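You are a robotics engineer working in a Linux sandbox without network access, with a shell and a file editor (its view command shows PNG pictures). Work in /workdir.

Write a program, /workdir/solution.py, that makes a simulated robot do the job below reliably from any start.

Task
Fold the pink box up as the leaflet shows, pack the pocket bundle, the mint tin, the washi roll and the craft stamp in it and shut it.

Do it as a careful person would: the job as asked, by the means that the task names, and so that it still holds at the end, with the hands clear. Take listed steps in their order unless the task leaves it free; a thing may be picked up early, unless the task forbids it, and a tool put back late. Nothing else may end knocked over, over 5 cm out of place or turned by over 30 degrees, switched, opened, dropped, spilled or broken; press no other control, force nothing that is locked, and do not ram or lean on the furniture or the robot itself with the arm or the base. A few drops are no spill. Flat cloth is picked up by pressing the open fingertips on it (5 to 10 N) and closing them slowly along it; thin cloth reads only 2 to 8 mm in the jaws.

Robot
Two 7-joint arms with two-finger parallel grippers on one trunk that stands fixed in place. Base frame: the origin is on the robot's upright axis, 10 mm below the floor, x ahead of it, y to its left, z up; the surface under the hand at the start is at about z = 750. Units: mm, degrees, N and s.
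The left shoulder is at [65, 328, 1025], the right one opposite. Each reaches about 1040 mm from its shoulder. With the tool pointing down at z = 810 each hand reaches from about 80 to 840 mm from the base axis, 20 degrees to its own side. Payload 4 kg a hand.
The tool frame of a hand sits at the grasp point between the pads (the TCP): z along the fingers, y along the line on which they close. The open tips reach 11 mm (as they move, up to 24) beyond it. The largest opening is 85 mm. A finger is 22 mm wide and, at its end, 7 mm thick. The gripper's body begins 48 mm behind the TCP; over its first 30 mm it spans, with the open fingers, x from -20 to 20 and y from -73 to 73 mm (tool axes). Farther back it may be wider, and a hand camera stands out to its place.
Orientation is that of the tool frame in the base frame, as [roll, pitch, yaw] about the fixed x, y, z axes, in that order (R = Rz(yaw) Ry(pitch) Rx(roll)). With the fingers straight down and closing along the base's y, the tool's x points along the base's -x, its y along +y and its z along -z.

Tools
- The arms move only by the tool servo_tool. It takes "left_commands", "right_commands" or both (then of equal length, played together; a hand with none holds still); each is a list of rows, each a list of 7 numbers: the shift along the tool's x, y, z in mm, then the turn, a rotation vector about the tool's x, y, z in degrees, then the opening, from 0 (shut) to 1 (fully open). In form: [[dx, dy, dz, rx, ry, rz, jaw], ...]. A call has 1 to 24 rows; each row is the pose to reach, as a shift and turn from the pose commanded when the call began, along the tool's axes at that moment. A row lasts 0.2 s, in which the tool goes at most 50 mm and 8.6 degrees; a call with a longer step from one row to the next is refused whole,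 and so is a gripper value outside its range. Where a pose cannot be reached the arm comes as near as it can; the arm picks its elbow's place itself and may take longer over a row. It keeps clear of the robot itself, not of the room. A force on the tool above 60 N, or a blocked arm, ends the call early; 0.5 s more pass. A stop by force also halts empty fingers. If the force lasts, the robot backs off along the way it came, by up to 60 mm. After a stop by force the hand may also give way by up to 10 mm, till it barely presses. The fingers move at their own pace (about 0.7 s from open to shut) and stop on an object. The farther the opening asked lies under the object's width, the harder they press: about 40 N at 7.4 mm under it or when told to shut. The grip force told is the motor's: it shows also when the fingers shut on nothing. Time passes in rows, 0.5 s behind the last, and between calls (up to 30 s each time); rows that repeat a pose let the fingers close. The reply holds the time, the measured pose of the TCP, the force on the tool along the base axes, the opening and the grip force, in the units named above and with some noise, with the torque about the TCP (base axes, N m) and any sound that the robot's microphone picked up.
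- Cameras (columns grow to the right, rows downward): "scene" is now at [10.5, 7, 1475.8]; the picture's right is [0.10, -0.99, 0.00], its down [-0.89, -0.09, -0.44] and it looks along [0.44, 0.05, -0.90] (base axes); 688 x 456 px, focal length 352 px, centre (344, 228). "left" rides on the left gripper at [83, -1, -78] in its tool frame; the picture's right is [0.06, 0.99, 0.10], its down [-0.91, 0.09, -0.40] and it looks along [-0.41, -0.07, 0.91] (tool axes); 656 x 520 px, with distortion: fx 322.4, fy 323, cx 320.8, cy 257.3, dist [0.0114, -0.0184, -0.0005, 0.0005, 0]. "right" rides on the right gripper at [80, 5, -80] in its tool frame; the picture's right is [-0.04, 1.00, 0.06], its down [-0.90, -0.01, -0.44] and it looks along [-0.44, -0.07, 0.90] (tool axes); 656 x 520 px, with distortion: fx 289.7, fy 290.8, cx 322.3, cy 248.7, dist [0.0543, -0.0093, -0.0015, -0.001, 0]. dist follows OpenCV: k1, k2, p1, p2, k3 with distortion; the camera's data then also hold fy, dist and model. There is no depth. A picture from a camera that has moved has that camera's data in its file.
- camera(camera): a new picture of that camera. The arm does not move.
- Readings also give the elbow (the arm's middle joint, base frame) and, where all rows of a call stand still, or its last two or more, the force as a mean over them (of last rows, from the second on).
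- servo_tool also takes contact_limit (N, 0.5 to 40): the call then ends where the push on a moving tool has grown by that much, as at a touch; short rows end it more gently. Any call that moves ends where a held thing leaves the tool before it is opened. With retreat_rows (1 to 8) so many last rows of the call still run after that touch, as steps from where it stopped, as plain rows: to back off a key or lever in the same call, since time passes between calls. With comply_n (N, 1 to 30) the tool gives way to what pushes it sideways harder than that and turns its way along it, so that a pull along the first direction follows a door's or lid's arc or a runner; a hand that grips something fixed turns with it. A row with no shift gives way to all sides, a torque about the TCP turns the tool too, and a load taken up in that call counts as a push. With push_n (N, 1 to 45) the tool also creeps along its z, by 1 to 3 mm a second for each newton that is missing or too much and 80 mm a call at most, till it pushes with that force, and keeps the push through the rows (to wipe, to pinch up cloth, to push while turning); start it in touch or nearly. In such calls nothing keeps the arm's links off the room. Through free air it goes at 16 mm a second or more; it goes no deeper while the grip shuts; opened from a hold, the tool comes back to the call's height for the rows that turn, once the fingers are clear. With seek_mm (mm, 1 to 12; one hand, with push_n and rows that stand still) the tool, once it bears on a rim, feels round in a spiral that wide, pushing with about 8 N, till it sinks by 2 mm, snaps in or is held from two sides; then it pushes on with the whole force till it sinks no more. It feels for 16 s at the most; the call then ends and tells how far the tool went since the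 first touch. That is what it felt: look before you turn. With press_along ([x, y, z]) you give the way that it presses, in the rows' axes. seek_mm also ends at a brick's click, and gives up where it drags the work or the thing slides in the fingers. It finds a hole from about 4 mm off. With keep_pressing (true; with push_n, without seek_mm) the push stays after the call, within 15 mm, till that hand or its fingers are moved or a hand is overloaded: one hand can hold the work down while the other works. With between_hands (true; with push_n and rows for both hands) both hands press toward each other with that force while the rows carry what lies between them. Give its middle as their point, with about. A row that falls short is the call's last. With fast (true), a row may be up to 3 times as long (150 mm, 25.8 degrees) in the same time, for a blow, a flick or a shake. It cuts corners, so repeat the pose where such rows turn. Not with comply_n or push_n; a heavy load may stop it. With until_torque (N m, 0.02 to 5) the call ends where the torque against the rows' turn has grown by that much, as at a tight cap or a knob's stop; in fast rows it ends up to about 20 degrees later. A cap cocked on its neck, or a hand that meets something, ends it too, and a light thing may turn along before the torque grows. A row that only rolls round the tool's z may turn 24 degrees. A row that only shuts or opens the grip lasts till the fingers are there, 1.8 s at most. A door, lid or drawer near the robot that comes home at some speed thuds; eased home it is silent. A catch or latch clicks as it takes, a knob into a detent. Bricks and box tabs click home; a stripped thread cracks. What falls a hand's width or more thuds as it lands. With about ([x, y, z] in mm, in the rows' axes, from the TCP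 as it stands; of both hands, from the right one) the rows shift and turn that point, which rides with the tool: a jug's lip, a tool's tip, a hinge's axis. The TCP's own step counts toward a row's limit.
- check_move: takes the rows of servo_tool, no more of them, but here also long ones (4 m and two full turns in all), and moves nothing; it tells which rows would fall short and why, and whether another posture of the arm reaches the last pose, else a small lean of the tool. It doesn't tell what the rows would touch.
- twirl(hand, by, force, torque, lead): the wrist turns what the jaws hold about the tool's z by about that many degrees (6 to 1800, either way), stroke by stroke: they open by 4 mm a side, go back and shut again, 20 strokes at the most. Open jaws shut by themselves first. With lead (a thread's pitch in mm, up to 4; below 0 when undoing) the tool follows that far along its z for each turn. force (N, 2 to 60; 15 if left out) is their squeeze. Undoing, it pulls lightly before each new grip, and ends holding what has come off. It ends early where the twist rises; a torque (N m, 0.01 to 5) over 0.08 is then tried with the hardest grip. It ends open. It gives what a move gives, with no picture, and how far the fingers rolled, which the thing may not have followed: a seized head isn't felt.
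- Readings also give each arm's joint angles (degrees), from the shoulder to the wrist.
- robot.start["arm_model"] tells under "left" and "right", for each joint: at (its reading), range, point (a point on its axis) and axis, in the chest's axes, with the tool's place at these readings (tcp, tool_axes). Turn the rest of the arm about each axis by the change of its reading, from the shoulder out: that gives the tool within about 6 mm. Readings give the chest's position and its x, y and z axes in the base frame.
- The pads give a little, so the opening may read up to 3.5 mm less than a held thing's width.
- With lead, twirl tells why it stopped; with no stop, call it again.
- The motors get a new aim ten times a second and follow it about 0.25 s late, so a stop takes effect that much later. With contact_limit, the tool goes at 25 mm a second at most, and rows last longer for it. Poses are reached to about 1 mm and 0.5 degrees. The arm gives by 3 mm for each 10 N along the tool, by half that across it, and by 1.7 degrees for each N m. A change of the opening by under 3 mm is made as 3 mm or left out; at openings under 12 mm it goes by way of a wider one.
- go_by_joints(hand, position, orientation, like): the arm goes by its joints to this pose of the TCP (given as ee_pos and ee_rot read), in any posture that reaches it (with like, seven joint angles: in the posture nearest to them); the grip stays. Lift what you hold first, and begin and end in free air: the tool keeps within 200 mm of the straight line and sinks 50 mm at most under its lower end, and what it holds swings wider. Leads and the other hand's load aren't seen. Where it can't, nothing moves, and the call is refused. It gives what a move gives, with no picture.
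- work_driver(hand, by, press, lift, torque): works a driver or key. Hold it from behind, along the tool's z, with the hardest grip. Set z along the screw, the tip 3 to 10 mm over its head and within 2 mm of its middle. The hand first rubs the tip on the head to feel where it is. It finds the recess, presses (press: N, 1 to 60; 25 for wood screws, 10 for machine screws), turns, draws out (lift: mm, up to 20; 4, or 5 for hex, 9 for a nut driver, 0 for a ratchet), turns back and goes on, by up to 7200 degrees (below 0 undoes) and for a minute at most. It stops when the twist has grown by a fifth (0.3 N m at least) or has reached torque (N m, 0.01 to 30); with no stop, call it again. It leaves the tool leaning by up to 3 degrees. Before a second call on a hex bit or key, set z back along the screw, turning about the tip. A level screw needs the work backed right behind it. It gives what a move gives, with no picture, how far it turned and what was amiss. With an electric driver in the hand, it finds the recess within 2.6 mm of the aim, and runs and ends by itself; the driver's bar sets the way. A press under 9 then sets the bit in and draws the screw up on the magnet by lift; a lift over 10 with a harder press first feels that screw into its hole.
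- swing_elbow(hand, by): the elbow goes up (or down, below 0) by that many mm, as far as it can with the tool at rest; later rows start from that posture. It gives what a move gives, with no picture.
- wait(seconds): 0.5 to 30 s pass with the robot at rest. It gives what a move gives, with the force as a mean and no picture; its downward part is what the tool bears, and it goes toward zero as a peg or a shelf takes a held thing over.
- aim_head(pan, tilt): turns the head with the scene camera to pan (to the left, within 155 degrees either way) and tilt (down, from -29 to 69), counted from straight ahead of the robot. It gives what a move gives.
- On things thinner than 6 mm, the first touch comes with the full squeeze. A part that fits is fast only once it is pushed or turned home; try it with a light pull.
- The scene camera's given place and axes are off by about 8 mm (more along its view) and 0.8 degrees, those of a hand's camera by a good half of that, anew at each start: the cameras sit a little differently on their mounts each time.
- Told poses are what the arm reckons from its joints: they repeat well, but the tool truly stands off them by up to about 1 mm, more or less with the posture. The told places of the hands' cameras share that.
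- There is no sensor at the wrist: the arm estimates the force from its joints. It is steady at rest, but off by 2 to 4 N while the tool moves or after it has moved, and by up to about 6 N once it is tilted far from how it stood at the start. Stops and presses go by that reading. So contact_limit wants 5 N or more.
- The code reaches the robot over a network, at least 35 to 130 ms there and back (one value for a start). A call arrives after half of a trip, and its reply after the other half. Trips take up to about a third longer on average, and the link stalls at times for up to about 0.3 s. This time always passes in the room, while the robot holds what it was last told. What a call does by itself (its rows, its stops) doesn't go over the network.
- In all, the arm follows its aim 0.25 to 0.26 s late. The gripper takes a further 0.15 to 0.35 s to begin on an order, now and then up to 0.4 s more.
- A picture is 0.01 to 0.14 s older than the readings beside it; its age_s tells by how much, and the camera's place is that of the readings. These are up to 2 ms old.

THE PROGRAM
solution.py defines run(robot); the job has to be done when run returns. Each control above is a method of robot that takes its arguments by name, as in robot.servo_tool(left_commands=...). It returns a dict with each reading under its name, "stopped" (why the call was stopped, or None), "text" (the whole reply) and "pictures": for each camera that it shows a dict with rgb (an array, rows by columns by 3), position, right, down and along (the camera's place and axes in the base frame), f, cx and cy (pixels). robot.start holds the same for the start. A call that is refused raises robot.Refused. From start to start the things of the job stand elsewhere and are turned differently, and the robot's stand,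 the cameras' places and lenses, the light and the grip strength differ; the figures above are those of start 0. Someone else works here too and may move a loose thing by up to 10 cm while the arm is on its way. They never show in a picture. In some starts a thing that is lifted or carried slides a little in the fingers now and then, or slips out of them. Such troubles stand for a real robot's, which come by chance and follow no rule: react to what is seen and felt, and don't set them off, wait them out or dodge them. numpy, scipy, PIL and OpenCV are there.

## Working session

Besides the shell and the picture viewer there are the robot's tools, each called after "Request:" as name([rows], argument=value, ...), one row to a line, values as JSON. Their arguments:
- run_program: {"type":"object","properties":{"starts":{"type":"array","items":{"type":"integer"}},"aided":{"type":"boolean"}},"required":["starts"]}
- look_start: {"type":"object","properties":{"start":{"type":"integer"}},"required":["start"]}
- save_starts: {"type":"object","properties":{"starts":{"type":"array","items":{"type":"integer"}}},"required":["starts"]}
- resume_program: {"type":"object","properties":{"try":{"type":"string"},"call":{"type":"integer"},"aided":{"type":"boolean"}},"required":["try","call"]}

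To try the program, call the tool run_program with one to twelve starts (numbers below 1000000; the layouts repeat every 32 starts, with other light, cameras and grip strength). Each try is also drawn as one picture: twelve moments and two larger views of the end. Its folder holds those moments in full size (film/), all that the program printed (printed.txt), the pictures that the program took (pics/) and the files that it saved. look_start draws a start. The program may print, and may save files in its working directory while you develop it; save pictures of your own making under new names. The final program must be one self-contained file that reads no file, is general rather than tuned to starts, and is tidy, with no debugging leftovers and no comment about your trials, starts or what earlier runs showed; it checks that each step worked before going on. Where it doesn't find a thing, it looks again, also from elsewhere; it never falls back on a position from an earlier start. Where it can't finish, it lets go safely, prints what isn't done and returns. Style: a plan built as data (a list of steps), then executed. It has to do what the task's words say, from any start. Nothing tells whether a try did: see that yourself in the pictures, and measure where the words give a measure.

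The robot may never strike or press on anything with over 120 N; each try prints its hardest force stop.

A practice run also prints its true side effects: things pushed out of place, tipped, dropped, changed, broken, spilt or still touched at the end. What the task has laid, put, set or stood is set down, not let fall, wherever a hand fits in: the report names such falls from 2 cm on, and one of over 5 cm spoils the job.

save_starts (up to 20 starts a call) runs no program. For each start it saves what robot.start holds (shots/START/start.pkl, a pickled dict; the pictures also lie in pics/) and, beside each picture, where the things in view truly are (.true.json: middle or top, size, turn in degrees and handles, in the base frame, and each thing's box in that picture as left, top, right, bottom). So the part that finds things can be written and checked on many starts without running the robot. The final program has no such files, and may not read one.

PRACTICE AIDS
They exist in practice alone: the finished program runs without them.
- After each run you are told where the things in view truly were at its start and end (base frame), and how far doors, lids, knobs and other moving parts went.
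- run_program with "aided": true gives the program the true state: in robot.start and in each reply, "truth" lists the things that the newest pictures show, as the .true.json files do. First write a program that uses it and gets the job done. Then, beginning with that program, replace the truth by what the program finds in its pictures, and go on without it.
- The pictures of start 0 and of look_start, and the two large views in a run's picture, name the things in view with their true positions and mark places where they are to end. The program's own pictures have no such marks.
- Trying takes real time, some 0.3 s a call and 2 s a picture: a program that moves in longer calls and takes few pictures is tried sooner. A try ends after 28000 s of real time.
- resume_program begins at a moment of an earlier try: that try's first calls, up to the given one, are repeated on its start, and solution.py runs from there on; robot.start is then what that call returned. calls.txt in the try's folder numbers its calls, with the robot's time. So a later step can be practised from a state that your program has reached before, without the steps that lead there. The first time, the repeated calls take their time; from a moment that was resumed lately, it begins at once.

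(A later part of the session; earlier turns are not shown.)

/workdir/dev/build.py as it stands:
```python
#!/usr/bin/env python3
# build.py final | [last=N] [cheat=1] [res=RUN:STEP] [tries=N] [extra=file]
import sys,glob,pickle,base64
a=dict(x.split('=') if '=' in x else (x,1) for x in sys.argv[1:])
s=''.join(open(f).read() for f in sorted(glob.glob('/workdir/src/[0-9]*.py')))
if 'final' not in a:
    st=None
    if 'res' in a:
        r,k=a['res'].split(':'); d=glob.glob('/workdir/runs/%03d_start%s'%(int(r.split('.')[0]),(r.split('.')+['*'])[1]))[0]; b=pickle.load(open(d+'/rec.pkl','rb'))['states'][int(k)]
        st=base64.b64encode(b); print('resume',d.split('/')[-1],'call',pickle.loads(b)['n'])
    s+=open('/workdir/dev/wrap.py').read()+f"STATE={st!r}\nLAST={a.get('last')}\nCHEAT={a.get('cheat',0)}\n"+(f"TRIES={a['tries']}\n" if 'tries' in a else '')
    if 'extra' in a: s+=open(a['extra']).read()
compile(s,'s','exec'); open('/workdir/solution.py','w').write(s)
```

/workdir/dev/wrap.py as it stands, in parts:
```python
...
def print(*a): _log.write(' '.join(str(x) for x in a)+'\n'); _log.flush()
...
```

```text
truly, at the start (base frame, mm): pink box middle [482.0, -221.0, 751.0], turned -172.0 degrees; pocket bundle middle [516.0, 87.0, 758.0], turned 132.0 degrees; pink box inside top [483.0, -222.0, 752.0], turned -172.0 degrees; mint tin middle [391.0, 212.0, 758.0], turned 4.0 degrees; washi roll middle [413.0, 89.0, 758.0], turned -27.0 degrees; craft stamp middle [468.0, 205.0, 759.0], turned 113.0 degrees; pink box front wall middle [469.0, -120.0, 751.0], turned to -0.0 degrees (shut 90.0, open 0.0); pink box right front ear middle [364.0, -133.0, 751.0], turned to -0.0 degrees (shut 90.0, open 0.0); pink box wall top middle [465.0, -93.0, 751.0],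 turned to -0.0 degrees (shut 90.0, open 0.0); pink box right side middle [377.0, -235.0, 751.0], turned to -0.0 degrees (shut 90.0, open 0.0); pink box inner wall middle [462.0, -65.0, 751.0], turned to 0.0 degrees (shut 90.0, open 0.0); pink box left front ear middle [574.0, -105.0, 751.0], turned to -0.0 degrees (shut 90.0, open 0.0); pink box left side middle [588.0, -207.0, 751.0], turned to -0.0 degrees (shut 90.0, open 0.0); pink box back wall middle [496.0, -321.0, 751.0], turned to -0.0 degrees (shut 90.0, open 0.0); pink box right back ear middle [391.0, -335.0, 751.0], turned to 0.0 degrees (shut 90.0, open 0.0); pink box left back ear middle [601.0, -306.0, 751.0], turned to 0.0 degrees (shut 90.0, open 0.0)
truly, at the end (base frame, mm): pink box middle [458.0, -82.0, 751.0], turned -176.0 degrees; pink box inside top [458.0, -84.0, 752.0], turned -176.0 degrees; pink box wall top middle [453.0, -9.0, 800.0], turned to 90.6 degrees (shut 90.0, open 0.0); pink box front wall middle [453.0, -5.0, 775.0], turned to 89.4 degrees (shut 90.0, open 0.0); pink box lid flap middle [454.0, -17.0, 780.0], turned to 87.3 degrees (shut 90.0, open 0.0); pink box back wall middle [463.0, -159.0, 775.0], turned to 87.4 degrees (shut 90.0, open 0.0); pink box left back ear middle [517.0, -152.0, 775.0], turned to 89.4 degrees (shut 90.0, open 0.0); pink box lid middle [459.0, -89.0, 800.0], turned to 92.3 degrees (shut 90.0, open 0.0); pink box right lid wing middle [382.0, -91.0, 781.0], turned to 90.4 degrees (shut 90.0, open 0.0); pink box right side middle [377.0, -87.0, 775.0], turned to 89.7 degrees (shut 90.0, open 0.0); pink box left lid wing middle [534.0, -81.0, 781.0], turned to 95.7 degrees (shut 90.0, open 0.0); pink box left side middle [540.0, -76.0, 775.0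], turned to 89.7 degrees (shut 90.0, open 0.0); leaflet middle [858.0, -186.0, 882.0], turned -91.0 degrees
truly, parts that move: pink box front wall turns from 90 (shut) to 0 (open) degrees: -0 at the start, -0.1 to 92.3 on the way, 89.4 at the end; pink box right front ear turns from 90 (shut) to 0 (open) degrees: -0 at the start, -20.4 to 161.2 on the way, 89.6 at the end; pink box wall top turns from 90 (shut) to 0 (open) degrees: -0 at the start, -0.1 to 94 on the way, 90.6 at the end; pink box right side turns from 90 (shut) to 0 (open) degrees: -0 at the start, -0 to 143.4 on the way, 89.7 at the end; pink box inner wall turns from 90 (shut) to 0 (open) degrees: 0 at the start, 0 to 122.6 on the way, 88.6 at the end; pink box left front ear turns from 90 (shut) to 0 (open) degrees: -0 at the start, -19.6 to 155.8 on the way, 89.6 at the end; pink box left side turns from 90 (shut) to 0 (open) degrees: -0 at the start, -0 to 143.2 on the way, 89.7 at the end; pink box back wall turns from 90 (shut) to 0 (open) degrees: -0 at the start, -0.1 to 90.5 on the way, 87.4 at the end

start 1139: the program ran to its end; ended at 898 s after 458 calls; force stops 0; side effects: none; picture: runs/086_start1139/film.png
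truly, at the start (base frame, mm): pink box middle [527.0, -198.0, 740.0], turned -172.0 degrees; pocket bundle middle [489.0, 51.0, 748.0], turned -89.0 degrees; pink box inside top [527.0, -199.0, 742.0], turned -172.0 degrees; mint tin middle [459.0, 198.0, 748.0], turned -20.0 degrees; washi roll middle [556.0, 186.0, 748.0], turned 3.0 degrees; craft stamp middle [557.0, 80.0, 749.0], turned -87.0 degrees; pink box front wall middle [513.0, -97.0, 740.0], turned to -0.0 degrees (shut 90.0, open 0.0); pink box right side middle [422.0, -212.0, 740.0], turned to -0.0 degrees (shut 90.0, open 0.0); pink box wall top middle [509.0, -70.0, 740.0], turned to -0.0 degrees (shut 90.0, open 0.0); pink box left side middle [632.0, -183.0, 740.0], turned to -0.0 degrees (shut 90.0, open 0.0); pink box right front ear middle [408.0, -111.0, 740.0], turned to -0.0 degrees (shut 90.0, open 0.0); pink box back wall middle [541.0, -298.0, 740.0], turned to -0.0 degrees (shut 90.0, open 0.0); pink box inner wall middle [505.0, -42.0, 740.0], turned to 0.0 degrees (shut 90.0, open 0.0); pink box left front ear middle [618.0, -81.0, 740.0], turned to -0.0 degrees (shut 90.0, open 0.0); pink box right back ear middle [436.0, -312.0, 740.0], turned to 0.0 degrees (shut 90.0, open 0.0); pink box left back ear middle [646.0, -283.0, 740.0], turned to 0.0 degrees (shut 90.0, open 0.0)
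truly, at the end (base frame, mm): pink box middle [460.0, -98.0, 740.0], turned 179.0 degrees; pink box inside top [460.0, -99.0, 742.0], turned 179.0 degrees; pink box wall top middle [462.0, -24.0, 789.0], turned to 90.6 degrees (shut 90.0, open 0.0); pink box front wall middle [462.0, -21.0, 765.0], turned to 89.4 degrees (shut 90.0, open 0.0); pink box back wall middle [458.0, -175.0, 765.0], turned to 87.4 degrees (shut 90.0, open 0.0); pink box lid flap middle [462.0, -33.0, 769.0], turned to 86.9 degrees (shut 90.0, open 0.0); pink box lid middle [460.0, -105.0, 789.0], turned to 92.7 degrees (shut 90.0, open 0.0); pink box right lid wing middle [383.0, -100.0, 770.0], turned to 90.3 degrees (shut 90.0, open 0.0); pink box right side middle [378.0, -96.0, 765.0], turned to 89.7 degrees (shut 90.0, open 0.0); pink box left side middle [541.0, -100.0, 765.0], turned to 89.7 degrees (shut 90.0, open 0.0); leaflet middle [849.0, -276.0, 872.0], turned -102.0 degrees
truly, parts that move: pink box front wall turns from 90 (shut) to 0 (open) degrees: -0 at the start, -0.1 to 92.2 on the way, 89.4 at the end; pink box right side turns from 90 (shut) to 0 (open) degrees: -0 at the start, -0 to 144.8 on the way, 89.7 at the end; pink box wall top turns from 90 (shut) to 0 (open) degrees: -0 at the start, -0.1 to 94 on the way, 90.6 at the end; pink box left side turns from 90 (shut) to 0 (open) degrees: -0 at the start, -0 to 143.9 on the way, 89.7 at the end; pink box right front ear turns from 90 (shut) to 0 (open) degrees: -0 at the start, -24.3 to 159.1 on the way, 89.6 at the end; pink box back wall turns from 90 (shut) to 0 (open) degrees: -0 at the start, -0.1 to 90.5 on the way, 87.4 at the end; pink box inner wall turns from 90 (shut) to 0 (open) degrees: 0 at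 the start, 0 to 122.2 on the way, 88.6 at the end; pink box left front ear turns from 90 (shut) to 0 (open) degrees: -0 at the start, -21.6 to 165.4 on the way, 89.6 at the end

start 1141: the program ran to its end; ended at 832 s after 427 calls; force stops 0; side effects: none; picture: runs/086_start1141/film.png
truly, at the start (base frame, mm): pink box middle [416.0, -172.0, 747.0], turned 177.0 degrees; pocket bundle middle [392.0, 211.0, 755.0], turned 126.0 degrees; pink box inside top [416.0, -174.0, 749.0], turned 177.0 degrees; mint tin middle [368.0, 126.0, 757.0], turned 10.0 degrees; washi roll middle [523.0, 84.0, 755.0], turned 19.0 degrees; craft stamp middle [487.0, 272.0, 756.0], turned 93.0 degrees; pink box left front ear middle [527.0, -75.0, 747.0], turned to -0.0 degrees (shut 90.0, open 0.0); pink box left side middle [522.0, -177.0, 747.0], turned to -0.0 degrees (shut 90.0, open 0.0); pink box front wall middle [421.0, -71.0, 747.0], turned to -0.0 degrees (shut 90.0, open 0.0); pink box wall top middle [423.0, -43.0, 747.0], turned to -0.0 degrees (shut 90.0, open 0.0); pink box inner wall middle [424.0, -15.0, 747.0], turned to 0.0 degrees (shut 90.0, open 0.0); leaflet middle [774.0, -195.0, 879.0], turned -104.0 degrees; pink box left back ear middle [517.0, -278.0, 747.0], turned to 0.0 degrees (shut 90.0, open 0.0); pink box back wall middle [411.0, -273.0, 747.0], turned to -0.0 degrees (shut 90.0, open 0.0); pink box right front ear middle [315.0, -64.0, 747.0], turned to -0.0 degrees (shut 90.0, open 0.0); pink box right side middle [310.0, -167.0, 747.0], turned to -0.0 degrees (shut 90.0, open 0.0)
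truly, at the end (base frame, mm): pink box middle [406.0, -77.0, 747.0], turned -177.0 degrees; pink box inside top [406.0, -78.0, 749.0], turned -177.0 degrees; pink box wall top middle [402.0, -3.0, 796.0], turned to 90.6 degrees (shut 90.0, open 0.0); pink box front wall middle [402.0, 0.0, 772.0], turned to 89.4 degrees (shut 90.0, open 0.0); pink box lid flap middle [403.0, -11.0, 777.0], turned to 87.3 degrees (shut 90.0, open 0.0); pink box back wall middle [410.0, -154.0, 772.0], turned to 87.4 degrees (shut 90.0, open 0.0); pink box inner wall middle [402.0, -7.0, 772.0], turned to 88.5 degrees (shut 90.0, open 0.0); pink box left back ear middle [463.0, -147.0, 772.0], turned to 89.7 degrees (shut 90.0, open 0.0); pink box lid middle [406.0, -84.0, 797.0], turned to 92.3 degrees (shut 90.0, open 0.0); pink box right lid wing middle [331.0, -84.0, 778.0], turned to 96.4 degrees (shut 90.0, open 0.0); pink box right side middle [324.0, -80.0, 772.0], turned to 89.7 degrees (shut 90.0, open 0.0); pink box left lid wing middle [483.0, -77.0, 778.0], turned to 89.8 degrees (shut 90.0, open 0.0); pink box left side middle [487.0, -73.0, 772.0], turned to 89.7 degrees (shut 90.0, open 0.0); leaflet middle [774.0, -195.0, 879.0], turned -104.0 degrees
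truly, parts that move: pink box left front ear turns from 90 (shut) to 0 (open) degrees: -0 at the start, -22.5 to 158.2 on the way, 89.6 at the end; pink box left side turns from 90 (shut) to 0 (open) degrees: -0 at the start, -0 to 144.2 on the way, 89.7 at the end; pink box front wall turns from 90 (shut) to 0 (open) degrees: -0 at the start, -0.1 to 92.7 on the way, 89.4 at the end; pink box wall top turns from 90 (shut) to 0 (open) degrees: -0 at the start, -0.1 to 94 on the way, 90.6 at the end; pink box inner wall turns from 90 (shut) to 0 (open) degrees: 0 at the start, 0 to 123.8 on the way, 88.5 at the end; pink box left back ear turns from 90 (shut) to 0 (open) degrees: 0 at the start, -22.4 to 158 on the way, 89.7 at the end; pink box back wall turns from 90 (shut) to 0 (open) degrees: -0 at the start, -0.1 to 90.5 on the way, 87.4 at the end; pink box right front ear turns from 90 (shut) to 0 (open) degrees: -0 at the start, -23.6 to 156.2 on the way, 89.6 at the end

start 1126: the program ran to its end; ended at 824 s after 425 calls; force stops 0; side effects: none; picture: runs/086_start1126/film.png
truly, at the start (base frame, mm): pink box middle [439.0, -292.0, 738.0], turned -158.0 degrees; pocket bundle middle [461.0, 177.0, 746.0], turned -142.0 degrees; pink box inside top [439.0, -294.0, 740.0], turned -158.0 degrees; mint tin middle [571.0, 196.0, 747.0], turned 1.0 degrees; washi roll middle [552.0, 74.0, 746.0], turned -32.0 degrees; craft stamp middle [395.0, 41.0, 747.0], turned -97.0 degrees; pink box back wall middle [476.0, -386.0, 738.0], turned to -0.0 degrees (shut 90.0, open 0.0); pink box left back ear middle [574.0, -347.0, 738.0], turned to 0.0 degrees (shut 90.0, open 0.0); pink box left side middle [537.0, -253.0, 738.0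], turned to -0.0 degrees (shut 90.0, open 0.0); pink box lid middle [512.0, -476.0, 738.0], turned to 0.0 degrees (shut 90.0, open 0.0); pink box left lid wing middle [602.0, -443.0, 738.0], turned to 0.0 degrees (shut 90.0, open 0.0); pink box right back ear middle [378.0, -425.0, 738.0], turned to 0.0 degrees (shut 90.0, open 0.0); pink box right side middle [340.0, -332.0, 738.0], turned to -0.0 degrees (shut 90.0, open 0.0); pink box right lid wing middle [424.0, -514.0, 738.0], turned to 0.0 degrees (shut 90.0, open 0.0); pink box front wall middle [401.0, -198.0, 738.0], turned to -0.0 degrees (shut 90.0, open 0.0); pink box lid flap middle [546.0, -560.0, 738.0], turned to 0.0 degrees (shut 90.0, open 0.0)
truly, at the end (base frame, mm): pink box middle [441.0, -120.0, 738.0], turned 174.0 degrees; pink box inside top [441.0, -122.0, 740.0], turned 174.0 degrees; pink box wall top middle [448.0, -47.0, 787.0], turned to 91.0 degrees (shut 90.0, open 0.0); pink box front wall middle [448.0, -44.0, 763.0], turned to 89.4 degrees (shut 90.0, open 0.0); pink box lid flap middle [447.0, -55.0, 768.0], turned to 87.3 degrees (shut 90.0, open 0.0); pink box inner wall middle [448.0, -51.0, 763.0], turned to 88.2 degrees (shut 90.0, open 0.0); pink box back wall middle [433.0, -198.0, 763.0], turned to 87.4 degrees (shut 90.0, open 0.0); pink box left back ear middle [487.0, -199.0, 763.0], turned to 89.5 degrees (shut 90.0, open 0.0); pink box lid middle [440.0, -127.0, 788.0], turned to 92.3 degrees (shut 90.0, open 0.0); pink box right lid wing middle [366.0, -117.0, 769.0], turned to 95.7 degrees (shut 90.0, open 0.0); pink box right side middle [360.0, -112.0, 763.0], turned to 89.7 degrees (shut 90.0, open 0.0); pink box left lid wing middle [517.0, -132.0, 769.0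], turned to 90.0 degrees (shut 90.0, open 0.0); pink box left side middle [522.0, -128.0, 763.0], turned to 89.7 degrees (shut 90.0, open 0.0); leaflet middle [791.0, -256.0, 870.0], turned -99.0 degrees
truly, parts that move: pink box back wall turns from 90 (shut) to 0 (open) degrees: -0 at the start, -0.1 to 90.5 on the way, 87.4 at the end; pink box left back ear turns from 90 (shut) to 0 (open) degrees: 0 at the start, -22 to 159.3 on the way, 89.5 at the end; pink box left side turns from 90 (shut) to 0 (open) degrees: -0 at the start, -0 to 144.1 on the way, 89.7 at the end; pink box lid turns from 90 (shut) to 0 (open) degrees: 0 at the start, -0.4 to 92.4 on the way, 92.3 at the end; pink box left lid wing turns from 90 (shut) to 0 (open) degrees: 0 at the start, 0 to 169.2 on the way, 90 at the end; pink box right back ear turns from 90 (shut) to 0 (open) degrees: 0 at the start, -22.8 to 158.8 on the way, 89.4 at the end; pink box right side turns from 90 (shut) to 0 (open) degrees: -0 at the start, -0 to 144.3 on the way, 89.7 at the end; pink box right lid wing turns from 90 (shut) to 0 (open) degrees: 0 at the start, 0 to 166.3 on the way, 95.7 at the end

start 1150: the program ran to its end; ended at 805 s after 431 calls; force stops 0; side effects: none; picture: runs/086_start1150/film.png
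truly, at the start (base frame, mm): pink box middle [578.0, -211.0, 740.0], turned -153.0 degrees; pocket bundle middle [505.0, 184.0, 748.0], turned 38.0 degrees; pink box inside top [579.0, -212.0, 741.0], turned -153.0 degrees; mint tin middle [582.0, 112.0, 749.0], turned -16.0 degrees; washi roll middle [627.0, 223.0, 747.0], turned -1.0 degrees; craft stamp middle [485.0, 97.0, 748.0], turned -39.0 degrees; pink box right side middle [483.0, -258.0, 740.0], turned to -0.0 degrees (shut 90.0, open 0.0); pink box right front ear middle [438.0, -167.0, 740.0], turned to -0.0 degrees (shut 90.0, open 0.0); pink box front wall middle [533.0, -120.0, 740.0], turned to -0.0 degrees (shut 90.0, open 0.0); pink box wall top middle [520.0, -95.0, 740.0], turned to -0.0 degrees (shut 90.0, open 0.0); pink box right back ear middle [529.0, -348.0, 740.0], turned to 0.0 degrees (shut 90.0, open 0.0); pink box inner wall middle [508.0, -71.0, 740.0], turned to 0.0 degrees (shut 90.0, open 0.0); pink box back wall middle [624.0, -301.0, 740.0], turned to -0.0 degrees (shut 90.0, open 0.0); pink box left side middle [673.0, -163.0, 740.0], turned to -0.0 degrees (shut 90.0, open 0.0); pink box left front ear middle [627.0, -71.0, 740.0], turned to -0.0 degrees (shut 90.0, open 0.0); pink box left back ear middle [718.0, -253.0, 740.0], turned to 0.0 degrees (shut 90.0, open 0.0)
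truly, at the end (base frame, mm): pink box middle [510.0, -56.0, 740.0], turned -176.0 degrees; pink box inside top [510.0, -58.0, 741.0], turned -176.0 degrees; pink box wall top middle [504.0, 17.0, 789.0], turned to 90.8 degrees (shut 90.0, open 0.0); pink box front wall middle [504.0, 20.0, 765.0], turned to 89.4 degrees (shut 90.0, open 0.0); pink box lid flap middle [505.0, 9.0, 769.0], turned to 87.0 degrees (shut 90.0, open 0.0); pink box back wall middle [516.0, -134.0, 765.0], turned to 87.5 degrees (shut 90.0, open 0.0); pink box left back ear middle [569.0, -125.0, 765.0], turned to 89.4 degrees (shut 90.0, open 0.0); pink box lid middle [510.0, -63.0, 789.0], turned to 92.6 degrees (shut 90.0, open 0.0); pink box right lid wing middle [433.0, -66.0, 770.0], turned to 90.2 degrees (shut 90.0, open 0.0); pink box right side middle [428.0, -62.0, 765.0], turned to 89.7 degrees (shut 90.0, open 0.0); pink box left lid wing middle [584.0, -55.0, 770.0], turned to 97.1 degrees (shut 90.0, open 0.0); pink box left side middle [591.0, -50.0, 765.0], turned to 89.7 degrees (shut 90.0, open 0.0); leaflet middle [879.0, -112.0, 871.0], turned -73.0 degrees
truly, parts that move: pink box right side turns from 90 (shut) to 0 (open) degrees: -0 at the start, -0 to 143.4 on the way, 89.7 at the end; pink box right front ear turns from 90 (shut) to 0 (open) degrees: -0 at the start, -20.4 to 160.3 on the way, 89.6 at the end; pink box front wall turns from 90 (shut) to 0 (open) degrees: -0 at the start, -0.1 to 91.6 on the way, 89.4 at the end; pink box wall top turns from 90 (shut) to 0 (open) degrees: -0 at the start, -0.2 to 94 on the way, 90.8 at the end; pink box right back ear turns from 90 (shut) to 0 (open) degrees: 0 at the start, -20.4 to 158.4 on the way, 89.5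 at the end; pink box inner wall turns from 90 (shut) to 0 (open) degrees: 0 at the start, 0 to 122.7 on the way, 88.3 at the end; pink box back wall turns from 90 (shut) to 0 (open) degrees: -0 at the start, -0.1 to 90.5 on the way, 87.5 at the end; pink box left side turns from 90 (shut) to 0 (open) degrees: -0 at the start, -0 to 143.4 on the way, 89.7 at the end

start 1086: the program ran to its end; ended at 810 s after 424 calls; force stops 0; side effects: none; picture: runs/086_start1086/film.png
truly, at the start (base frame, mm): pink box middle [578.0, -211.0, 740.0], turned -153.0 degrees; pocket bundle middle [505.0, 184.0, 748.0], turned 38.0 degrees; pink box inside top [579.0, -212.0, 741.0], turned -153.0 degrees; mint tin middle [582.0, 112.0, 749.0], turned -16.0 degrees; washi roll middle [627.0, 223.0, 747.0], turned -1.0 degrees; craft stamp middle [485.0, 97.0, 748.0], turned -39.0 degrees; pink box right front ear middle [438.0, -167.0, 740.0], turned to -0.0 degrees (shut 90.0, open 0.0); pink box front wall middle [533.0, -120.0, 740.0], turned to -0.0 degrees (shut 90.0, open 0.0); pink box right side middle [483.0, -258.0, 740.0], turned to -0.0 degrees (shut 90.0, open 0.0); pink box wall top middle [520.0, -95.0, 740.0], turned to -0.0 degrees (shut 90.0, open 0.0); pink box inner wall middle [508.0, -71.0, 740.0], turned to 0.0 degrees (shut 90.0, open 0.0); pink box right back ear middle [529.0, -348.0, 740.0], turned to 0.0 degrees (shut 90.0, open 0.0); pink box left front ear middle [627.0, -72.0, 740.0], turned to -0.0 degrees (shut 90.0, open 0.0); pink box back wall middle [624.0, -301.0, 740.0], turned to -0.0 degrees (shut 90.0, open 0.0); pink box left side middle [673.0, -163.0, 740.0], turned to -0.0 degrees (shut 90.0, open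 0.0)
truly, at the end (base frame, mm): pink box middle [508.0, -58.0, 740.0], turned -175.0 degrees; pink box inside top [508.0, -59.0, 741.0], turned -175.0 degrees; pink box wall top middle [502.0, 16.0, 789.0], turned to 90.9 degrees (shut 90.0, open 0.0); pink box front wall middle [501.0, 19.0, 765.0], turned to 89.4 degrees (shut 90.0, open 0.0); pink box inner wall middle [502.0, 12.0, 765.0], turned to 88.3 degrees (shut 90.0, open 0.0); pink box back wall middle [514.0, -135.0, 765.0], turned to 87.5 degrees (shut 90.0, open 0.0); pink box lid flap middle [502.0, 7.0, 767.0], turned to 86.6 degrees (shut 90.0, open 0.0); pink box left back ear middle [568.0, -127.0, 765.0], turned to 89.4 degrees (shut 90.0, open 0.0); pink box lid middle [508.0, -65.0, 788.0], turned to 93.1 degrees (shut 90.0, open 0.0); pink box right lid wing middle [431.0, -68.0, 769.0], turned to 89.9 degrees (shut 90.0, open 0.0); pink box right side middle [426.0, -64.0, 765.0], turned to 89.7 degrees (shut 90.0, open 0.0); pink box left lid wing middle [582.0, -56.0, 770.0], turned to 99.0 degrees (shut 90.0, open 0.0); pink box left side middle [589.0, -51.0, 765.0], turned to 89.7 degrees (shut 90.0, open 0.0); leaflet middle [879.0, -113.0, 871.0], turned -73.0 degrees
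truly, parts that move: pink box right front ear turns from 90 (shut) to 0 (open) degrees: -0 at the start, -23.6 to 159.6 on the way, 89.8 at the end; pink box front wall turns from 90 (shut) to 0 (open) degrees: -0 at the start, -0.1 to 93.1 on the way, 89.4 at the end; pink box right side turns from 90 (shut) to 0 (open) degrees: -0 at the start, -0 to 144.6 on the way, 89.7 at the end; pink box wall top turns from 90 (shut) to 0 (open) degrees: -0 at the start, -0.1 to 94.2 on the way, 90.9 at the end; pink box inner wall turns from 90 (shut) to 0 (open) degrees: 0 at the start, 0 to 123.6 on the way, 88.3 at the end; pink box right back ear turns from 90 (shut) to 0 (open) degrees: 0 at the start, -23.6 to 160.1 on the way, 89.5 at the end; pink box left front ear turns from 90 (shut) to 0 (open) degrees: -0 at the start, -20.7 to 159.7 on the way, 89.6 at the end; pink box back wall turns from 90 (shut) to 0 (open) degrees: -0 at the start, -0.1 to 90.5 on the way, 87.5 at the end

start 1031: the program ran to its end; ended at 854 s after 431 calls; force stops 0; side effects: none; picture: runs/086_start1031/film.png
truly, at the start (base frame, mm): pink box middle [679.0, -244.0, 735.0], turned 152.0 degrees; pocket bundle middle [659.0, 268.0, 743.0], turned -162.0 degrees; pink box inside top [678.0, -245.0, 736.0], turned 152.0 degrees; mint tin middle [761.0, 241.0, 743.0], turned 39.0 degrees; washi roll middle [645.0, 106.0, 743.0], turned -40.0 degrees; craft stamp middle [759.0, 142.0, 743.0], turned 66.0 degrees; pink box right side middle [586.0, -193.0, 735.0], turned to -0.0 degrees (shut 90.0, open 0.0); pink box right back ear middle [538.0, -282.0, 735.0], turned to 0.0 degrees (shut 90.0, open 0.0); pink box right front ear middle [635.0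, -103.0, 735.0], turned to -0.0 degrees (shut 90.0, open 0.0); pink box right lid wing middle [499.0, -374.0, 735.0], turned to 0.0 degrees (shut 90.0, open 0.0); pink box back wall middle [631.0, -333.0, 735.0], turned to -0.0 degrees (shut 90.0, open 0.0); pink box front wall middle [727.0, -155.0, 735.0], turned to -0.0 degrees (shut 90.0, open 0.0); pink box lid middle [585.0, -417.0, 735.0], turned to 0.0 degrees (shut 90.0, open 0.0); pink box wall top middle [741.0, -130.0, 735.0], turned to -0.0 degrees (shut 90.0, open 0.0); pink box inner wall middle [754.0, -106.0, 735.0], turned to 0.0 degrees (shut 90.0, open 0.0); pink box left side middle [772.0, -295.0, 735.0], turned to -0.0 degrees (shut 90.0, open 0.0)
truly, at the end (base frame, mm): pink box middle [615.0, -48.0, 735.0], turned 173.0 degrees; pink box inside top [615.0, -50.0, 736.0], turned 173.0 degrees; pink box wall top middle [624.0, 25.0, 784.0], turned to 91.7 degrees (shut 90.0, open 0.0); pink box front wall middle [624.0, 28.0, 759.0], turned to 89.4 degrees (shut 90.0, open 0.0); pink box inner wall middle [624.0, 21.0, 759.0], turned to 87.4 degrees (shut 90.0, open 0.0); pink box lid flap middle [623.0, 16.0, 762.0], turned to 86.5 degrees (shut 90.0, open 0.0); pink box back wall middle [606.0, -125.0, 759.0], turned to 87.5 degrees (shut 90.0, open 0.0); pink box left back ear middle [660.0, -128.0, 759.0], turned to 89.4 degrees (shut 90.0, open 0.0); pink box lid middle [614.0, -55.0, 783.0], turned to 93.1 degrees (shut 90.0, open 0.0); pink box right lid wing middle [538.0, -43.0, 764.0], turned to 90.5 degrees (shut 90.0, open 0.0); pink box right side middle [534.0, -38.0, 759.0], turned to 89.7 degrees (shut 90.0, open 0.0); pink box left lid wing middle [689.0, -62.0, 764.0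], turned to 96.6 degrees (shut 90.0, open 0.0); pink box left side middle [696.0, -58.0, 759.0], turned to 89.7 degrees (shut 90.0, open 0.0); leaflet middle [977.0, -160.0, 866.0], turned -113.0 degrees
truly, parts that move: pink box right side turns from 90 (shut) to 0 (open) degrees: -0 at the start, -0 to 144.2 on the way, 89.7 at the end; pink box right back ear turns from 90 (shut) to 0 (open) degrees: 0 at the start, -22.5 to 158.6 on the way, 89.5 at the end; pink box right front ear turns from 90 (shut) to 0 (open) degrees: -0 at the start, -22.6 to 159.2 on the way, 89.6 at the end; pink box right lid wing turns from 90 (shut) to 0 (open) degrees: 0 at the start, 0 to 163.5 on the way, 90.5 at the end; pink box back wall turns from 90 (shut) to 0 (open) degrees: -0 at the start, -0.2 to 90.5 on the way, 87.5 at the end; pink box front wall turns from 90 (shut) to 0 (open) degrees: -0 at the start, -0.1 to 91.6 on the way, 89.4 at the end; pink box lid turns from 90 (shut) to 0 (open) degrees: 0 at the start, -0.4 to 93.5 on the way, 93.1 at the end; pink box wall top turns from 90 (shut) to 0 (open) degrees: -0 at the start, -0.1 to 95 on the way, 91.7 at the end

start 1026: the program ran to its end; ended at 925 s after 484 calls; force stops 0; side effects: none; picture: runs/086_start1026/film.png
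truly, at the start (base frame, mm): pink box middle [463.0, -190.0, 740.0], turned 171.0 degrees; pocket bundle middle [404.0, 48.0, 747.0], turned -103.0 degrees; pink box inside top [463.0, -192.0, 742.0], turned 171.0 degrees; mint tin middle [572.0, 114.0, 749.0], turned 20.0 degrees; washi roll middle [404.0, 153.0, 748.0], turned -8.0 degrees; craft stamp middle [566.0, 209.0, 749.0], turned 55.0 degrees; pink box left side middle [568.0, -207.0, 740.0], turned to -0.0 degrees (shut 90.0, open 0.0); pink box inner wall middle [488.0, -35.0, 740.0], turned to 0.0 degrees (shut 90.0, open 0.0); pink box front wall middle [479.0, -90.0, 740.0], turned to -0.0 degrees (shut 90.0, open 0.0); pink box left front ear middle [584.0, -106.0, 740.0], turned to -0.0 degrees (shut 90.0, open 0.0); pink box back wall middle [446.0, -290.0, 740.0], turned to -0.0 degrees (shut 90.0, open 0.0); pink box left back ear middle [551.0, -306.0, 740.0], turned to 0.0 degrees (shut 90.0, open 0.0); pink box wall top middle [484.0, -63.0, 740.0], turned to -0.0 degrees (shut 90.0, open 0.0); pink box right side middle [358.0, -173.0, 740.0], turned to -0.0 degrees (shut 90.0, open 0.0); pink box right front ear middle [375.0, -72.0, 740.0], turned to -0.0 degrees (shut 90.0, open 0.0); pink box right back ear middle [342.0, -272.0, 740.0], turned to 0.0 degrees (shut 90.0, open 0.0)
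truly, at the end (base frame, mm): pink box middle [459.0, -95.0, 740.0], turned -178.0 degrees; pink box inside top [459.0, -96.0, 742.0], turned -178.0 degrees; pink box wall top middle [457.0, -21.0, 789.0], turned to 90.6 degrees (shut 90.0, open 0.0); pink box front wall middle [457.0, -18.0, 765.0], turned to 89.4 degrees (shut 90.0, open 0.0); pink box lid flap middle [458.0, -30.0, 770.0], turned to 87.3 degrees (shut 90.0, open 0.0); pink box back wall middle [461.0, -172.0, 765.0], turned to 87.4 degrees (shut 90.0, open 0.0); pink box left back ear middle [515.0, -167.0, 765.0], turned to 89.4 degrees (shut 90.0, open 0.0); pink box lid middle [460.0, -102.0, 789.0], turned to 92.3 degrees (shut 90.0, open 0.0); pink box right lid wing middle [383.0, -101.0, 771.0], turned to 90.5 degrees (shut 90.0, open 0.0); pink box right side middle [378.0, -97.0, 765.0], turned to 89.7 degrees (shut 90.0, open 0.0); pink box left lid wing middle [535.0, -97.0, 771.0], turned to 95.4 degrees (shut 90.0, open 0.0); pink box left side middle [541.0, -93.0, 765.0], turned to 89.7 degrees (shut 90.0, open 0.0); leaflet middle [863.0, -176.0, 871.0], turned -93.0 degrees
truly, parts that move: pink box left side turns from 90 (shut) to 0 (open) degrees: -0 at the start, -0 to 143.2 on the way, 89.7 at the end; pink box inner wall turns from 90 (shut) to 0 (open) degrees: 0 at the start, 0 to 122 on the way, 88.6 at the end; pink box front wall turns from 90 (shut) to 0 (open) degrees: -0 at the start, -0.1 to 92.9 on the way, 89.4 at the end; pink box left front ear turns from 90 (shut) to 0 (open) degrees: -0 at the start, -19.6 to 156.5 on the way, 89.6 at the end; pink box back wall turns from 90 (shut) to 0 (open) degrees: -0 at the start, -0.1 to 90.5 on the way, 87.4 at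 the end; pink box left back ear turns from 90 (shut) to 0 (open) degrees: 0 at the start, -19.6 to 160 on the way, 89.4 at the end; pink box wall top turns from 90 (shut) to 0 (open) degrees: -0 at the start, -0.1 to 94 on the way, 90.6 at the end; pink box right side turns from 90 (shut) to 0 (open) degrees: -0 at the start, -0 to 144.2 on the way, 89.7 at the end

start 1131: the program ran to its end; ended at 861 s after 451 calls; force stops 0; side effects: none; picture: runs/086_start1131/film.png
truly, at the start (base frame, mm): pink box middle [431.0, -239.0, 747.0], turned -172.0 degrees; pocket bundle middle [390.0, 59.0, 754.0], turned -91.0 degrees; pink box inside top [432.0, -241.0, 748.0], turned -172.0 degrees; mint tin middle [441.0, 190.0, 756.0], turned 0.0 degrees; washi roll middle [372.0, 185.0, 755.0], turned -43.0 degrees; craft stamp middle [466.0, 72.0, 755.0], turned 30.0 degrees; pink box front wall middle [416.0, -139.0, 747.0], turned to -0.0 degrees (shut 90.0, open 0.0); pink box wall top middle [412.0, -112.0, 747.0], turned to -0.0 degrees (shut 90.0, open 0.0); pink box inner wall middle [408.0, -85.0, 747.0], turned to 0.0 degrees (shut 90.0, open 0.0); pink box left front ear middle [521.0, -123.0, 747.0], turned to -0.0 degrees (shut 90.0, open 0.0); pink box right front ear middle [311.0, -154.0, 747.0], turned to -0.0 degrees (shut 90.0, open 0.0); pink box left side middle [536.0, -224.0, 747.0], turned to -0.0 degrees (shut 90.0, open 0.0); pink box right side middle [326.0, -255.0, 747.0], turned to -0.0 degrees (shut 90.0, open 0.0); pink box back wall middle [446.0, -340.0, 747.0], turned to -0.0 degrees (shut 90.0, open 0.0); pink box left back ear middle [551.0, -324.0, 747.0], turned to 0.0 degrees (shut 90.0, open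 0.0); pink box right back ear middle [341.0, -355.0, 747.0], turned to 0.0 degrees (shut 90.0, open 0.0)
truly, at the end (base frame, mm): pink box inside top [448.0, -93.0, 748.0], turned -178.0 degrees; pink box wall top middle [446.0, -18.0, 796.0], turned to 90.8 degrees (shut 90.0, open 0.0); pink box front wall middle [445.0, -14.0, 772.0], turned to 89.4 degrees (shut 90.0, open 0.0); pink box lid flap middle [446.0, -26.0, 775.0], turned to 86.7 degrees (shut 90.0, open 0.0); pink box inner wall middle [446.0, -21.0, 772.0], turned to 88.4 degrees (shut 90.0, open 0.0); pink box back wall middle [451.0, -169.0, 772.0], turned to 87.5 degrees (shut 90.0, open 0.0); pink box left back ear middle [505.0, -162.0, 772.0], turned to 89.4 degrees (shut 90.0, open 0.0); pink box lid middle [449.0, -98.0, 795.0], turned to 93.0 degrees (shut 90.0, open 0.0); pink box right lid wing middle [372.0, -98.0, 777.0], turned to 90.4 degrees (shut 90.0, open 0.0); pink box right side middle [367.0, -94.0, 772.0], turned to 89.7 degrees (shut 90.0, open 0.0); pink box left lid wing middle [523.0, -92.0, 777.0], turned to 96.0 degrees (shut 90.0, open 0.0); pink box left side middle [530.0, -88.0, 772.0], turned to 89.7 degrees (shut 90.0, open 0.0); leaflet middle [797.0, -242.0, 878.0], turned -96.0 degrees
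truly, parts that move: pink box front wall turns from 90 (shut) to 0 (open) degrees: -0 at the start, -0.1 to 91.8 on the way, 89.4 at the end; pink box wall top turns from 90 (shut) to 0 (open) degrees: -0 at the start, -0.1 to 94.2 on the way, 90.8 at the end; pink box inner wall turns from 90 (shut) to 0 (open) degrees: 0 at the start, 0 to 123 on the way, 88.4 at the end; pink box left front ear turns from 90 (shut) to 0 (open) degrees: -0 at the start, -18.5 to 157.2 on the way, 89.6 at the end; pink box right front ear turns from 90 (shut) to 0 (open) degrees: -0 at the start, -21.8 to 158.3 on the way, 89.8 at the end; pink box left side turns from 90 (shut) to 0 (open) degrees: -0 at the start, -0 to 142.7 on the way, 89.7 at the end; pink box right side turns from 90 (shut) to 0 (open) degrees: -0 at the start, -0 to 143.9 on the way, 89.7 at the end; pink box back wall turns from 90 (shut) to 0 (open) degrees: -0 at the start, -0.1 to 90.5 on the way, 87.5 at the end
```

```bash
cd /workdir && python3 dev/build.py final; dev/L -f 86 | grep -v "grip cost\|lid print" | head -90; for d in runs/086_*; do echo $d $(grep -c '^done' $d/log.txt) $(grep 'lid print' $d/log.txt) minsup $(grep -o ' s[01]\.[0-9]*' $d/log.txt | sort | head -3 | tr '\n' ' '); done
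```

```text
--- 086_start271
--- 086_start1026
23: 3D #422 stamp s94 [114,242,10] tilt0 5s
23:   #427 NOTE stopped in row 5 (left hand): the held thing left the tool; 
23: pack the craft stamp: a move was stopped (stopped in row 5 (left hand): the held thing left the tool; the commanded pose is now the measured one)
23: 3D #444 stamp s92 [112,240,9] tilt0 8s
--- 086_start1031
12:   #203 NOTE stopped in row 3 (left hand): the held thing left the tool; 
--- 086_start1044
12:   #194 NOTE stopped in row 1 (left hand): the held thing left the tool; 
21: 3D #378 tin s99 [21,119,10] tilt0 6s
--- 086_start1084
9:   #150 left FLIPPED [26,59,-60,75,-129,-74,93]
12:   #198 left unflipped [-1,58,-41,115,-109,14,90]
12:   #199 left FLIPPED [36,65,-51,61,-133,-73,99]
12:   #202 NOTE stopped in row 4 (left hand): the held thing left the tool; 
22:   #397 NOTE stopped in row 16 (left hand): the held thing left the tool; 
22: pack the washi roll: a move was stopped (stopped in row 16 (left hand): the held thing left the tool; the commanded pose is now the measured one)
22:   REFUSED go_by_joints it found no way there; nothing moved
22:   #402 left unflipped [-18,4,-11,107,1,68,6]
22: 3D #416 roll s91 [-25,130,8] tilt0 8s
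--- 086_start1085
--- 086_start1086
12:   #191 NOTE stopped in row 4 (left hand): the held thing left the tool; 
--- 086_start1126
12:   #191 NOTE stopped in row 4 (left hand): the held thing left the tool; 
24:   #411 NOTE stopped in row 2 (right hand): the held thing left the tool; 
--- 086_start1131
12:   #191 NOTE stopped in row 4 (left hand): the held thing left the tool; 
23: 3D #411 stamp s86 [-12,208,10] tilt0 8s
--- 086_start1139
12:   #202 NOTE stopped in row 1 (left hand): the held thing left the tool; 
12:   #205 NOTE stopped in row 1 (left hand): the held thing left the tool; 
12:   #206 NOTE stopped in row 3 (left hand): the held thing left the tool; 
22: not there: 389
22: 3D #401 roll s119 [60,241,9] tilt0 8s
--- 086_start1141
12:   #187 NOTE stopped in row 4 (left hand): the held thing left the tool; 
12:   #188 NOTE stopped in row 1 (left hand): the held thing left the tool; 
12:   #192 NOTE stopped in row 4 (left hand): the held thing left the tool; 
12:   #194 NOTE stopped in row 4 (left hand): the held thing left the tool; 
12:   #201 NOTE stopped in row 1 (left hand): the held thing left the tool; 
--- 086_start1150
runs/086_start1026 25 lid print 0.98 0.98 (12, 12) minsup s0.61 s0.93 s0.93
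runs/086_start1031 25 lid print 0.9 0.9 (12, 12) minsup s0.56 s0.91 s0.94
runs/086_start1044 25 lid print 0.92 0.92 (12, 12) minsup s0.55 s0.94 s0.94
runs/086_start1084 25 lid print 0.91 0.91 (12, 12) minsup s0.63 s0.92 s0.94
runs/086_start1085 25 lid print 0.93 0.93 (12, 12) minsup s0.60 s0.91 s0.91
runs/086_start1086 25 lid print 0.91 0.91 (12, 12) minsup s0.62 s0.96 s0.96
runs/086_start1126 25 lid print 0.96 0.96 (12, 12) minsup s0.59 s0.94 s0.96
runs/086_start1131 25 lid print 0.87 0.87 (12, 12) minsup s0.60 s0.95 s0.95
runs/086_start1139 25 lid print 0.95 0.95 (12, 12) minsup s0.62 s0.93 s0.93
runs/086_start1141 25 lid print 0.88 0.88 (12, 12) minsup s0.59 s0.95 s0.95
runs/086_start1150 25 lid print 0.85 0.85 (12, 12) minsup s0.62 s0.96 s0.96
runs/086_start271 25 lid print 0.96 0.96 (12, 12) minsup s0.61 s0.96 s0.96
```

```bash
cd /workdir && cat > dev/steps.py <<'E'
import sys,glob,re,numpy as np
R={}
for d in sorted(glob.glob('/workdir/runs/%03d_start*'%int(sys.argv[1]))):
    n={}
    for l in open(d+'/log.txt'):
        m=re.match(r'== (\d+|end) .*?#(\d+)',l)
        if m: n.setdefault(m[1],int(m[2]))
    R[d.split('start')[-1]]=np.diff(list(n.values()))
M=np.median([v for v in R.values() if len(v)==25],0)
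print('med',M.astype(int))
for k,v in R.items(): print(k,{i:int(x) for i,x in enumerate(v-M[:len(v)]) if abs(x)>3})
E
python3 dev/steps.py 86; for d in runs/086_*; do echo $d $(grep '^  look' $d/log.txt | grep -o ' s[01]\.[0-9]*' | sort | head -3 | tr '\n' ' '); done
```

```text
med [ 5  3  7 23 26  0 27 18 12 18 12 32 24 11 36  2 26 27 27  2 17 18 17 17
 26]
1026 {4: 10, 23: 40}
1031 {2: 7, 14: -10}
1044 {21: 17}
1084 {2: 14, 22: 24}
1085 {}
1086 {14: -10}
1126 {14: -10}
1131 {23: 18}
1139 {9: 8, 22: 14}
1141 {12: 5, 14: -10}
1150 {}
271 {}
runs/086_start1026 s0.93 s0.93 s0.94
runs/086_start1031 s0.91 s0.94 s0.95
runs/086_start1044 s0.94 s0.94 s0.95
runs/086_start1084 s0.94 s0.95 s0.95
runs/086_start1085 s0.91 s0.91 s0.95
runs/086_start1086 s0.96 s0.96 s0.96
runs/086_start1126 s0.94 s0.96 s0.96
runs/086_start1131 s0.95 s0.95 s0.95
runs/086_start1139 s0.93 s0.94 s0.94
runs/086_start1141 s0.95 s0.95 s0.96
runs/086_start1150 s0.96 s0.96 s0.96
runs/086_start271 s0.96 s0.96 s0.96
```

```bash
cd /workdir && grep -l FLIPPED runs/*/log.txt | tr '\n' ' '; echo; grep -l "FLIPPED" runs/*/solution.py | sed 's/_start.*//' | uniq -c; dev/L -f 72 73 74 75 76 | grep -i "flip\|---" | grep -B1 -i flip; dev/L 86.1084 2 2 | cut -c1-140; dev/L 86.1084 9 9| cut -c1-140; dev/L 86.1139 9 9| cut -c1-140
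```

```text
runs/076_start173/log.txt runs/076_start174/log.txt runs/086_start1084/log.txt 
      8 runs/076
     12 runs/086
--- 076_start173
20:   #391 left FLIPPED [51,24,16,142,47,-16,-61]
20:   #394 left unflipped [68,41,7,95,30,46,-81]
--- 076_start174
2:   #13 left FLIPPED [16,41,-22,130,-38,-11,2]
2:   #14 left unflipped [20,1,29,97,-1,82,8]
9:   #135 left FLIPPED [1,51,-36,121,-30,-13,-25]
9:   #136 left unflipped [41,37,5,95,-4,49,-35]
== 2 slide_blank near #8 t=26 [414,-235,737]-8.5 s1.00 
    .9 r[12.7,-169.3,36.0] F[-0,1,1] 
    .10 r[13.5,-168.5,3.5] F[-0,1,1] 
    .11 r[13.4,-168.9,3.3] F[3,2,8] 
    .12 l[-30.5,147.8,9.8] F[1,-0,1] 
    .13 l[-135.9,121.2,3.6] F[9,3,16] r[-30.5,-182.3,3.1] F[5,2,11] 
    .14 l[60.1,608.2,333.1] F[-0,-2,-1] r[34.8,-131.1,332.6] F[-2,-0,-0] 
  look #15 t=46 [366,-240,737]-5.2 s1.00 
    .16 r[8.2,-170.3,36.0] F[-1,-0,2] 
    .17 r[8.5,-170.7,3.3] F[-1,-0,2] 
    .18 r[8.5,-170.7,3.1] F[0,-3,11] 
    .19 l[-30.1,147.7,10.3] F[-0,-1,0] 
    .20 l[-75.2,139.4,3.7] F[7,1,14] r[4.3,-170.5,3.0] F[0,-2,12] 
    .21 l[58.1,609.7,332.8] F[-0,-1,-0] r[32.1,-130.2,332.1] F[-0,0,-0] 
  look #22 t=65 [353,-238,737]-2.1 s1.00 
    .23 r[4.2,-169.6,35.7] F[-0,0,-0] 
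    .24 r[5.0,-169.7,3.3] F[-0,0,2] 
    .25 r[4.9,-169.7,3.1] F[1,0,11] 
    .26 l[-30.4,147.9,10.1] F[1,-1,1] 
    .27 l[-51.0,143.1,5.1] F[8,2,16] r[6.8,-173.1,2.9] F[-3,3,10] 
    .28 l[58.5,608.9,332.9] F[-0,-2,0] r[33.5,-130.5,332.2] F[-0,0,-0] 
  look #29 t=83 [345,-239,737]1.0 s1.00 
done: lay it square
== 9 fold_ear far front #135 t=273 [375,-244,738]0.1 s0.96 
    .136 l[1.6,170.1,111.0] F[0,-0,-1] 
    .137 r[0.0,-40.0,82.9] F[-1,-0,-1] 
  look #139 t=278 [375,-244,738]0.0 s0.97 
    .140 r[-0.4,-39.7,82.9] F[-1,0,-0] 
    .141 r[-0.4,-39.9,3.0] F[1,-1,33] 
    .142 l[20.1,119.7,90.9] F[0,-1,1] 
  look #145 t=283 [375,-244,738]0.0 s0.98 far front ear=-8
    .146 l[122.5,126.3,8.2] F[0,-1,1] 
    .147 l[55.8,35.2,9.2] F[-1,-1,2] 
    .148 
    .149 l[45.7,106.2,8.9] F[1,-2,2] 
  #150 left FLIPPED [26,59,-60,75,-129,-74,93]
    .150 l[19.2,120.0,89.8] F[1,-2,-0] 
  look #153 t=301 [375,-243,738]0.1 s0.98 far front ear=90
done: fold the far front ear in
== 9 fold_ear far front #121 t=238 [465,-216,739]-1.4 s0.96 
    .122 l[-0.6,170.5,110.5] F[-1,1,0] 
    .123 r[-1.1,-40.9,82.7] F[1,-1,-0] 
  look #125 t=244 [465,-215,739]-1.3 s0.97 
    .126 r[-0.7,-40.3,82.5] F[1,-2,-0] 
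    .127 r[-1.0,-40.1,3.4] F[2,-1,37] 
    .128 l[19.4,120.6,90.4] F[0,0,1] 
  look #131 t=250 [465,-215,739]-1.3 s0.99 far front ear=-8
    .132 l[121.6,126.0,8.2] F[1,2,1] 
    .133 l[55.4,35.2,9.1] F[-1,2,2] 
    .134 
    .135 l[45.4,107.4,8.7] F[-0,0,1] 
    .136 l[18.9,121.0,89.8] F[0,1,0] 
  look #139 t=267 [464,-215,739]-1.2 s0.99 far front ear=5
    .140 l[110.0,129.3,7.9] F[1,3,3] 
    .141 l[60.8,33.4,9.3] F[0,2,3] 
    .142 
    .143 l[45.0,107.0,8.6] F[0,0,1] 
    .144 l[19.9,120.7,90.1] F[1,1,0] 
  look #147 t=284 [465,-215,739]-1.3 s0.99 far front ear=99
done: fold the far front ear inawk: fatal: cannot open file `/workdir/runs/073_start149/log.txt' for reading: No such file or directory
awk: fatal: cannot open file `/workdir/runs/075_start157/log.txt' for reading: No such file or directory
```

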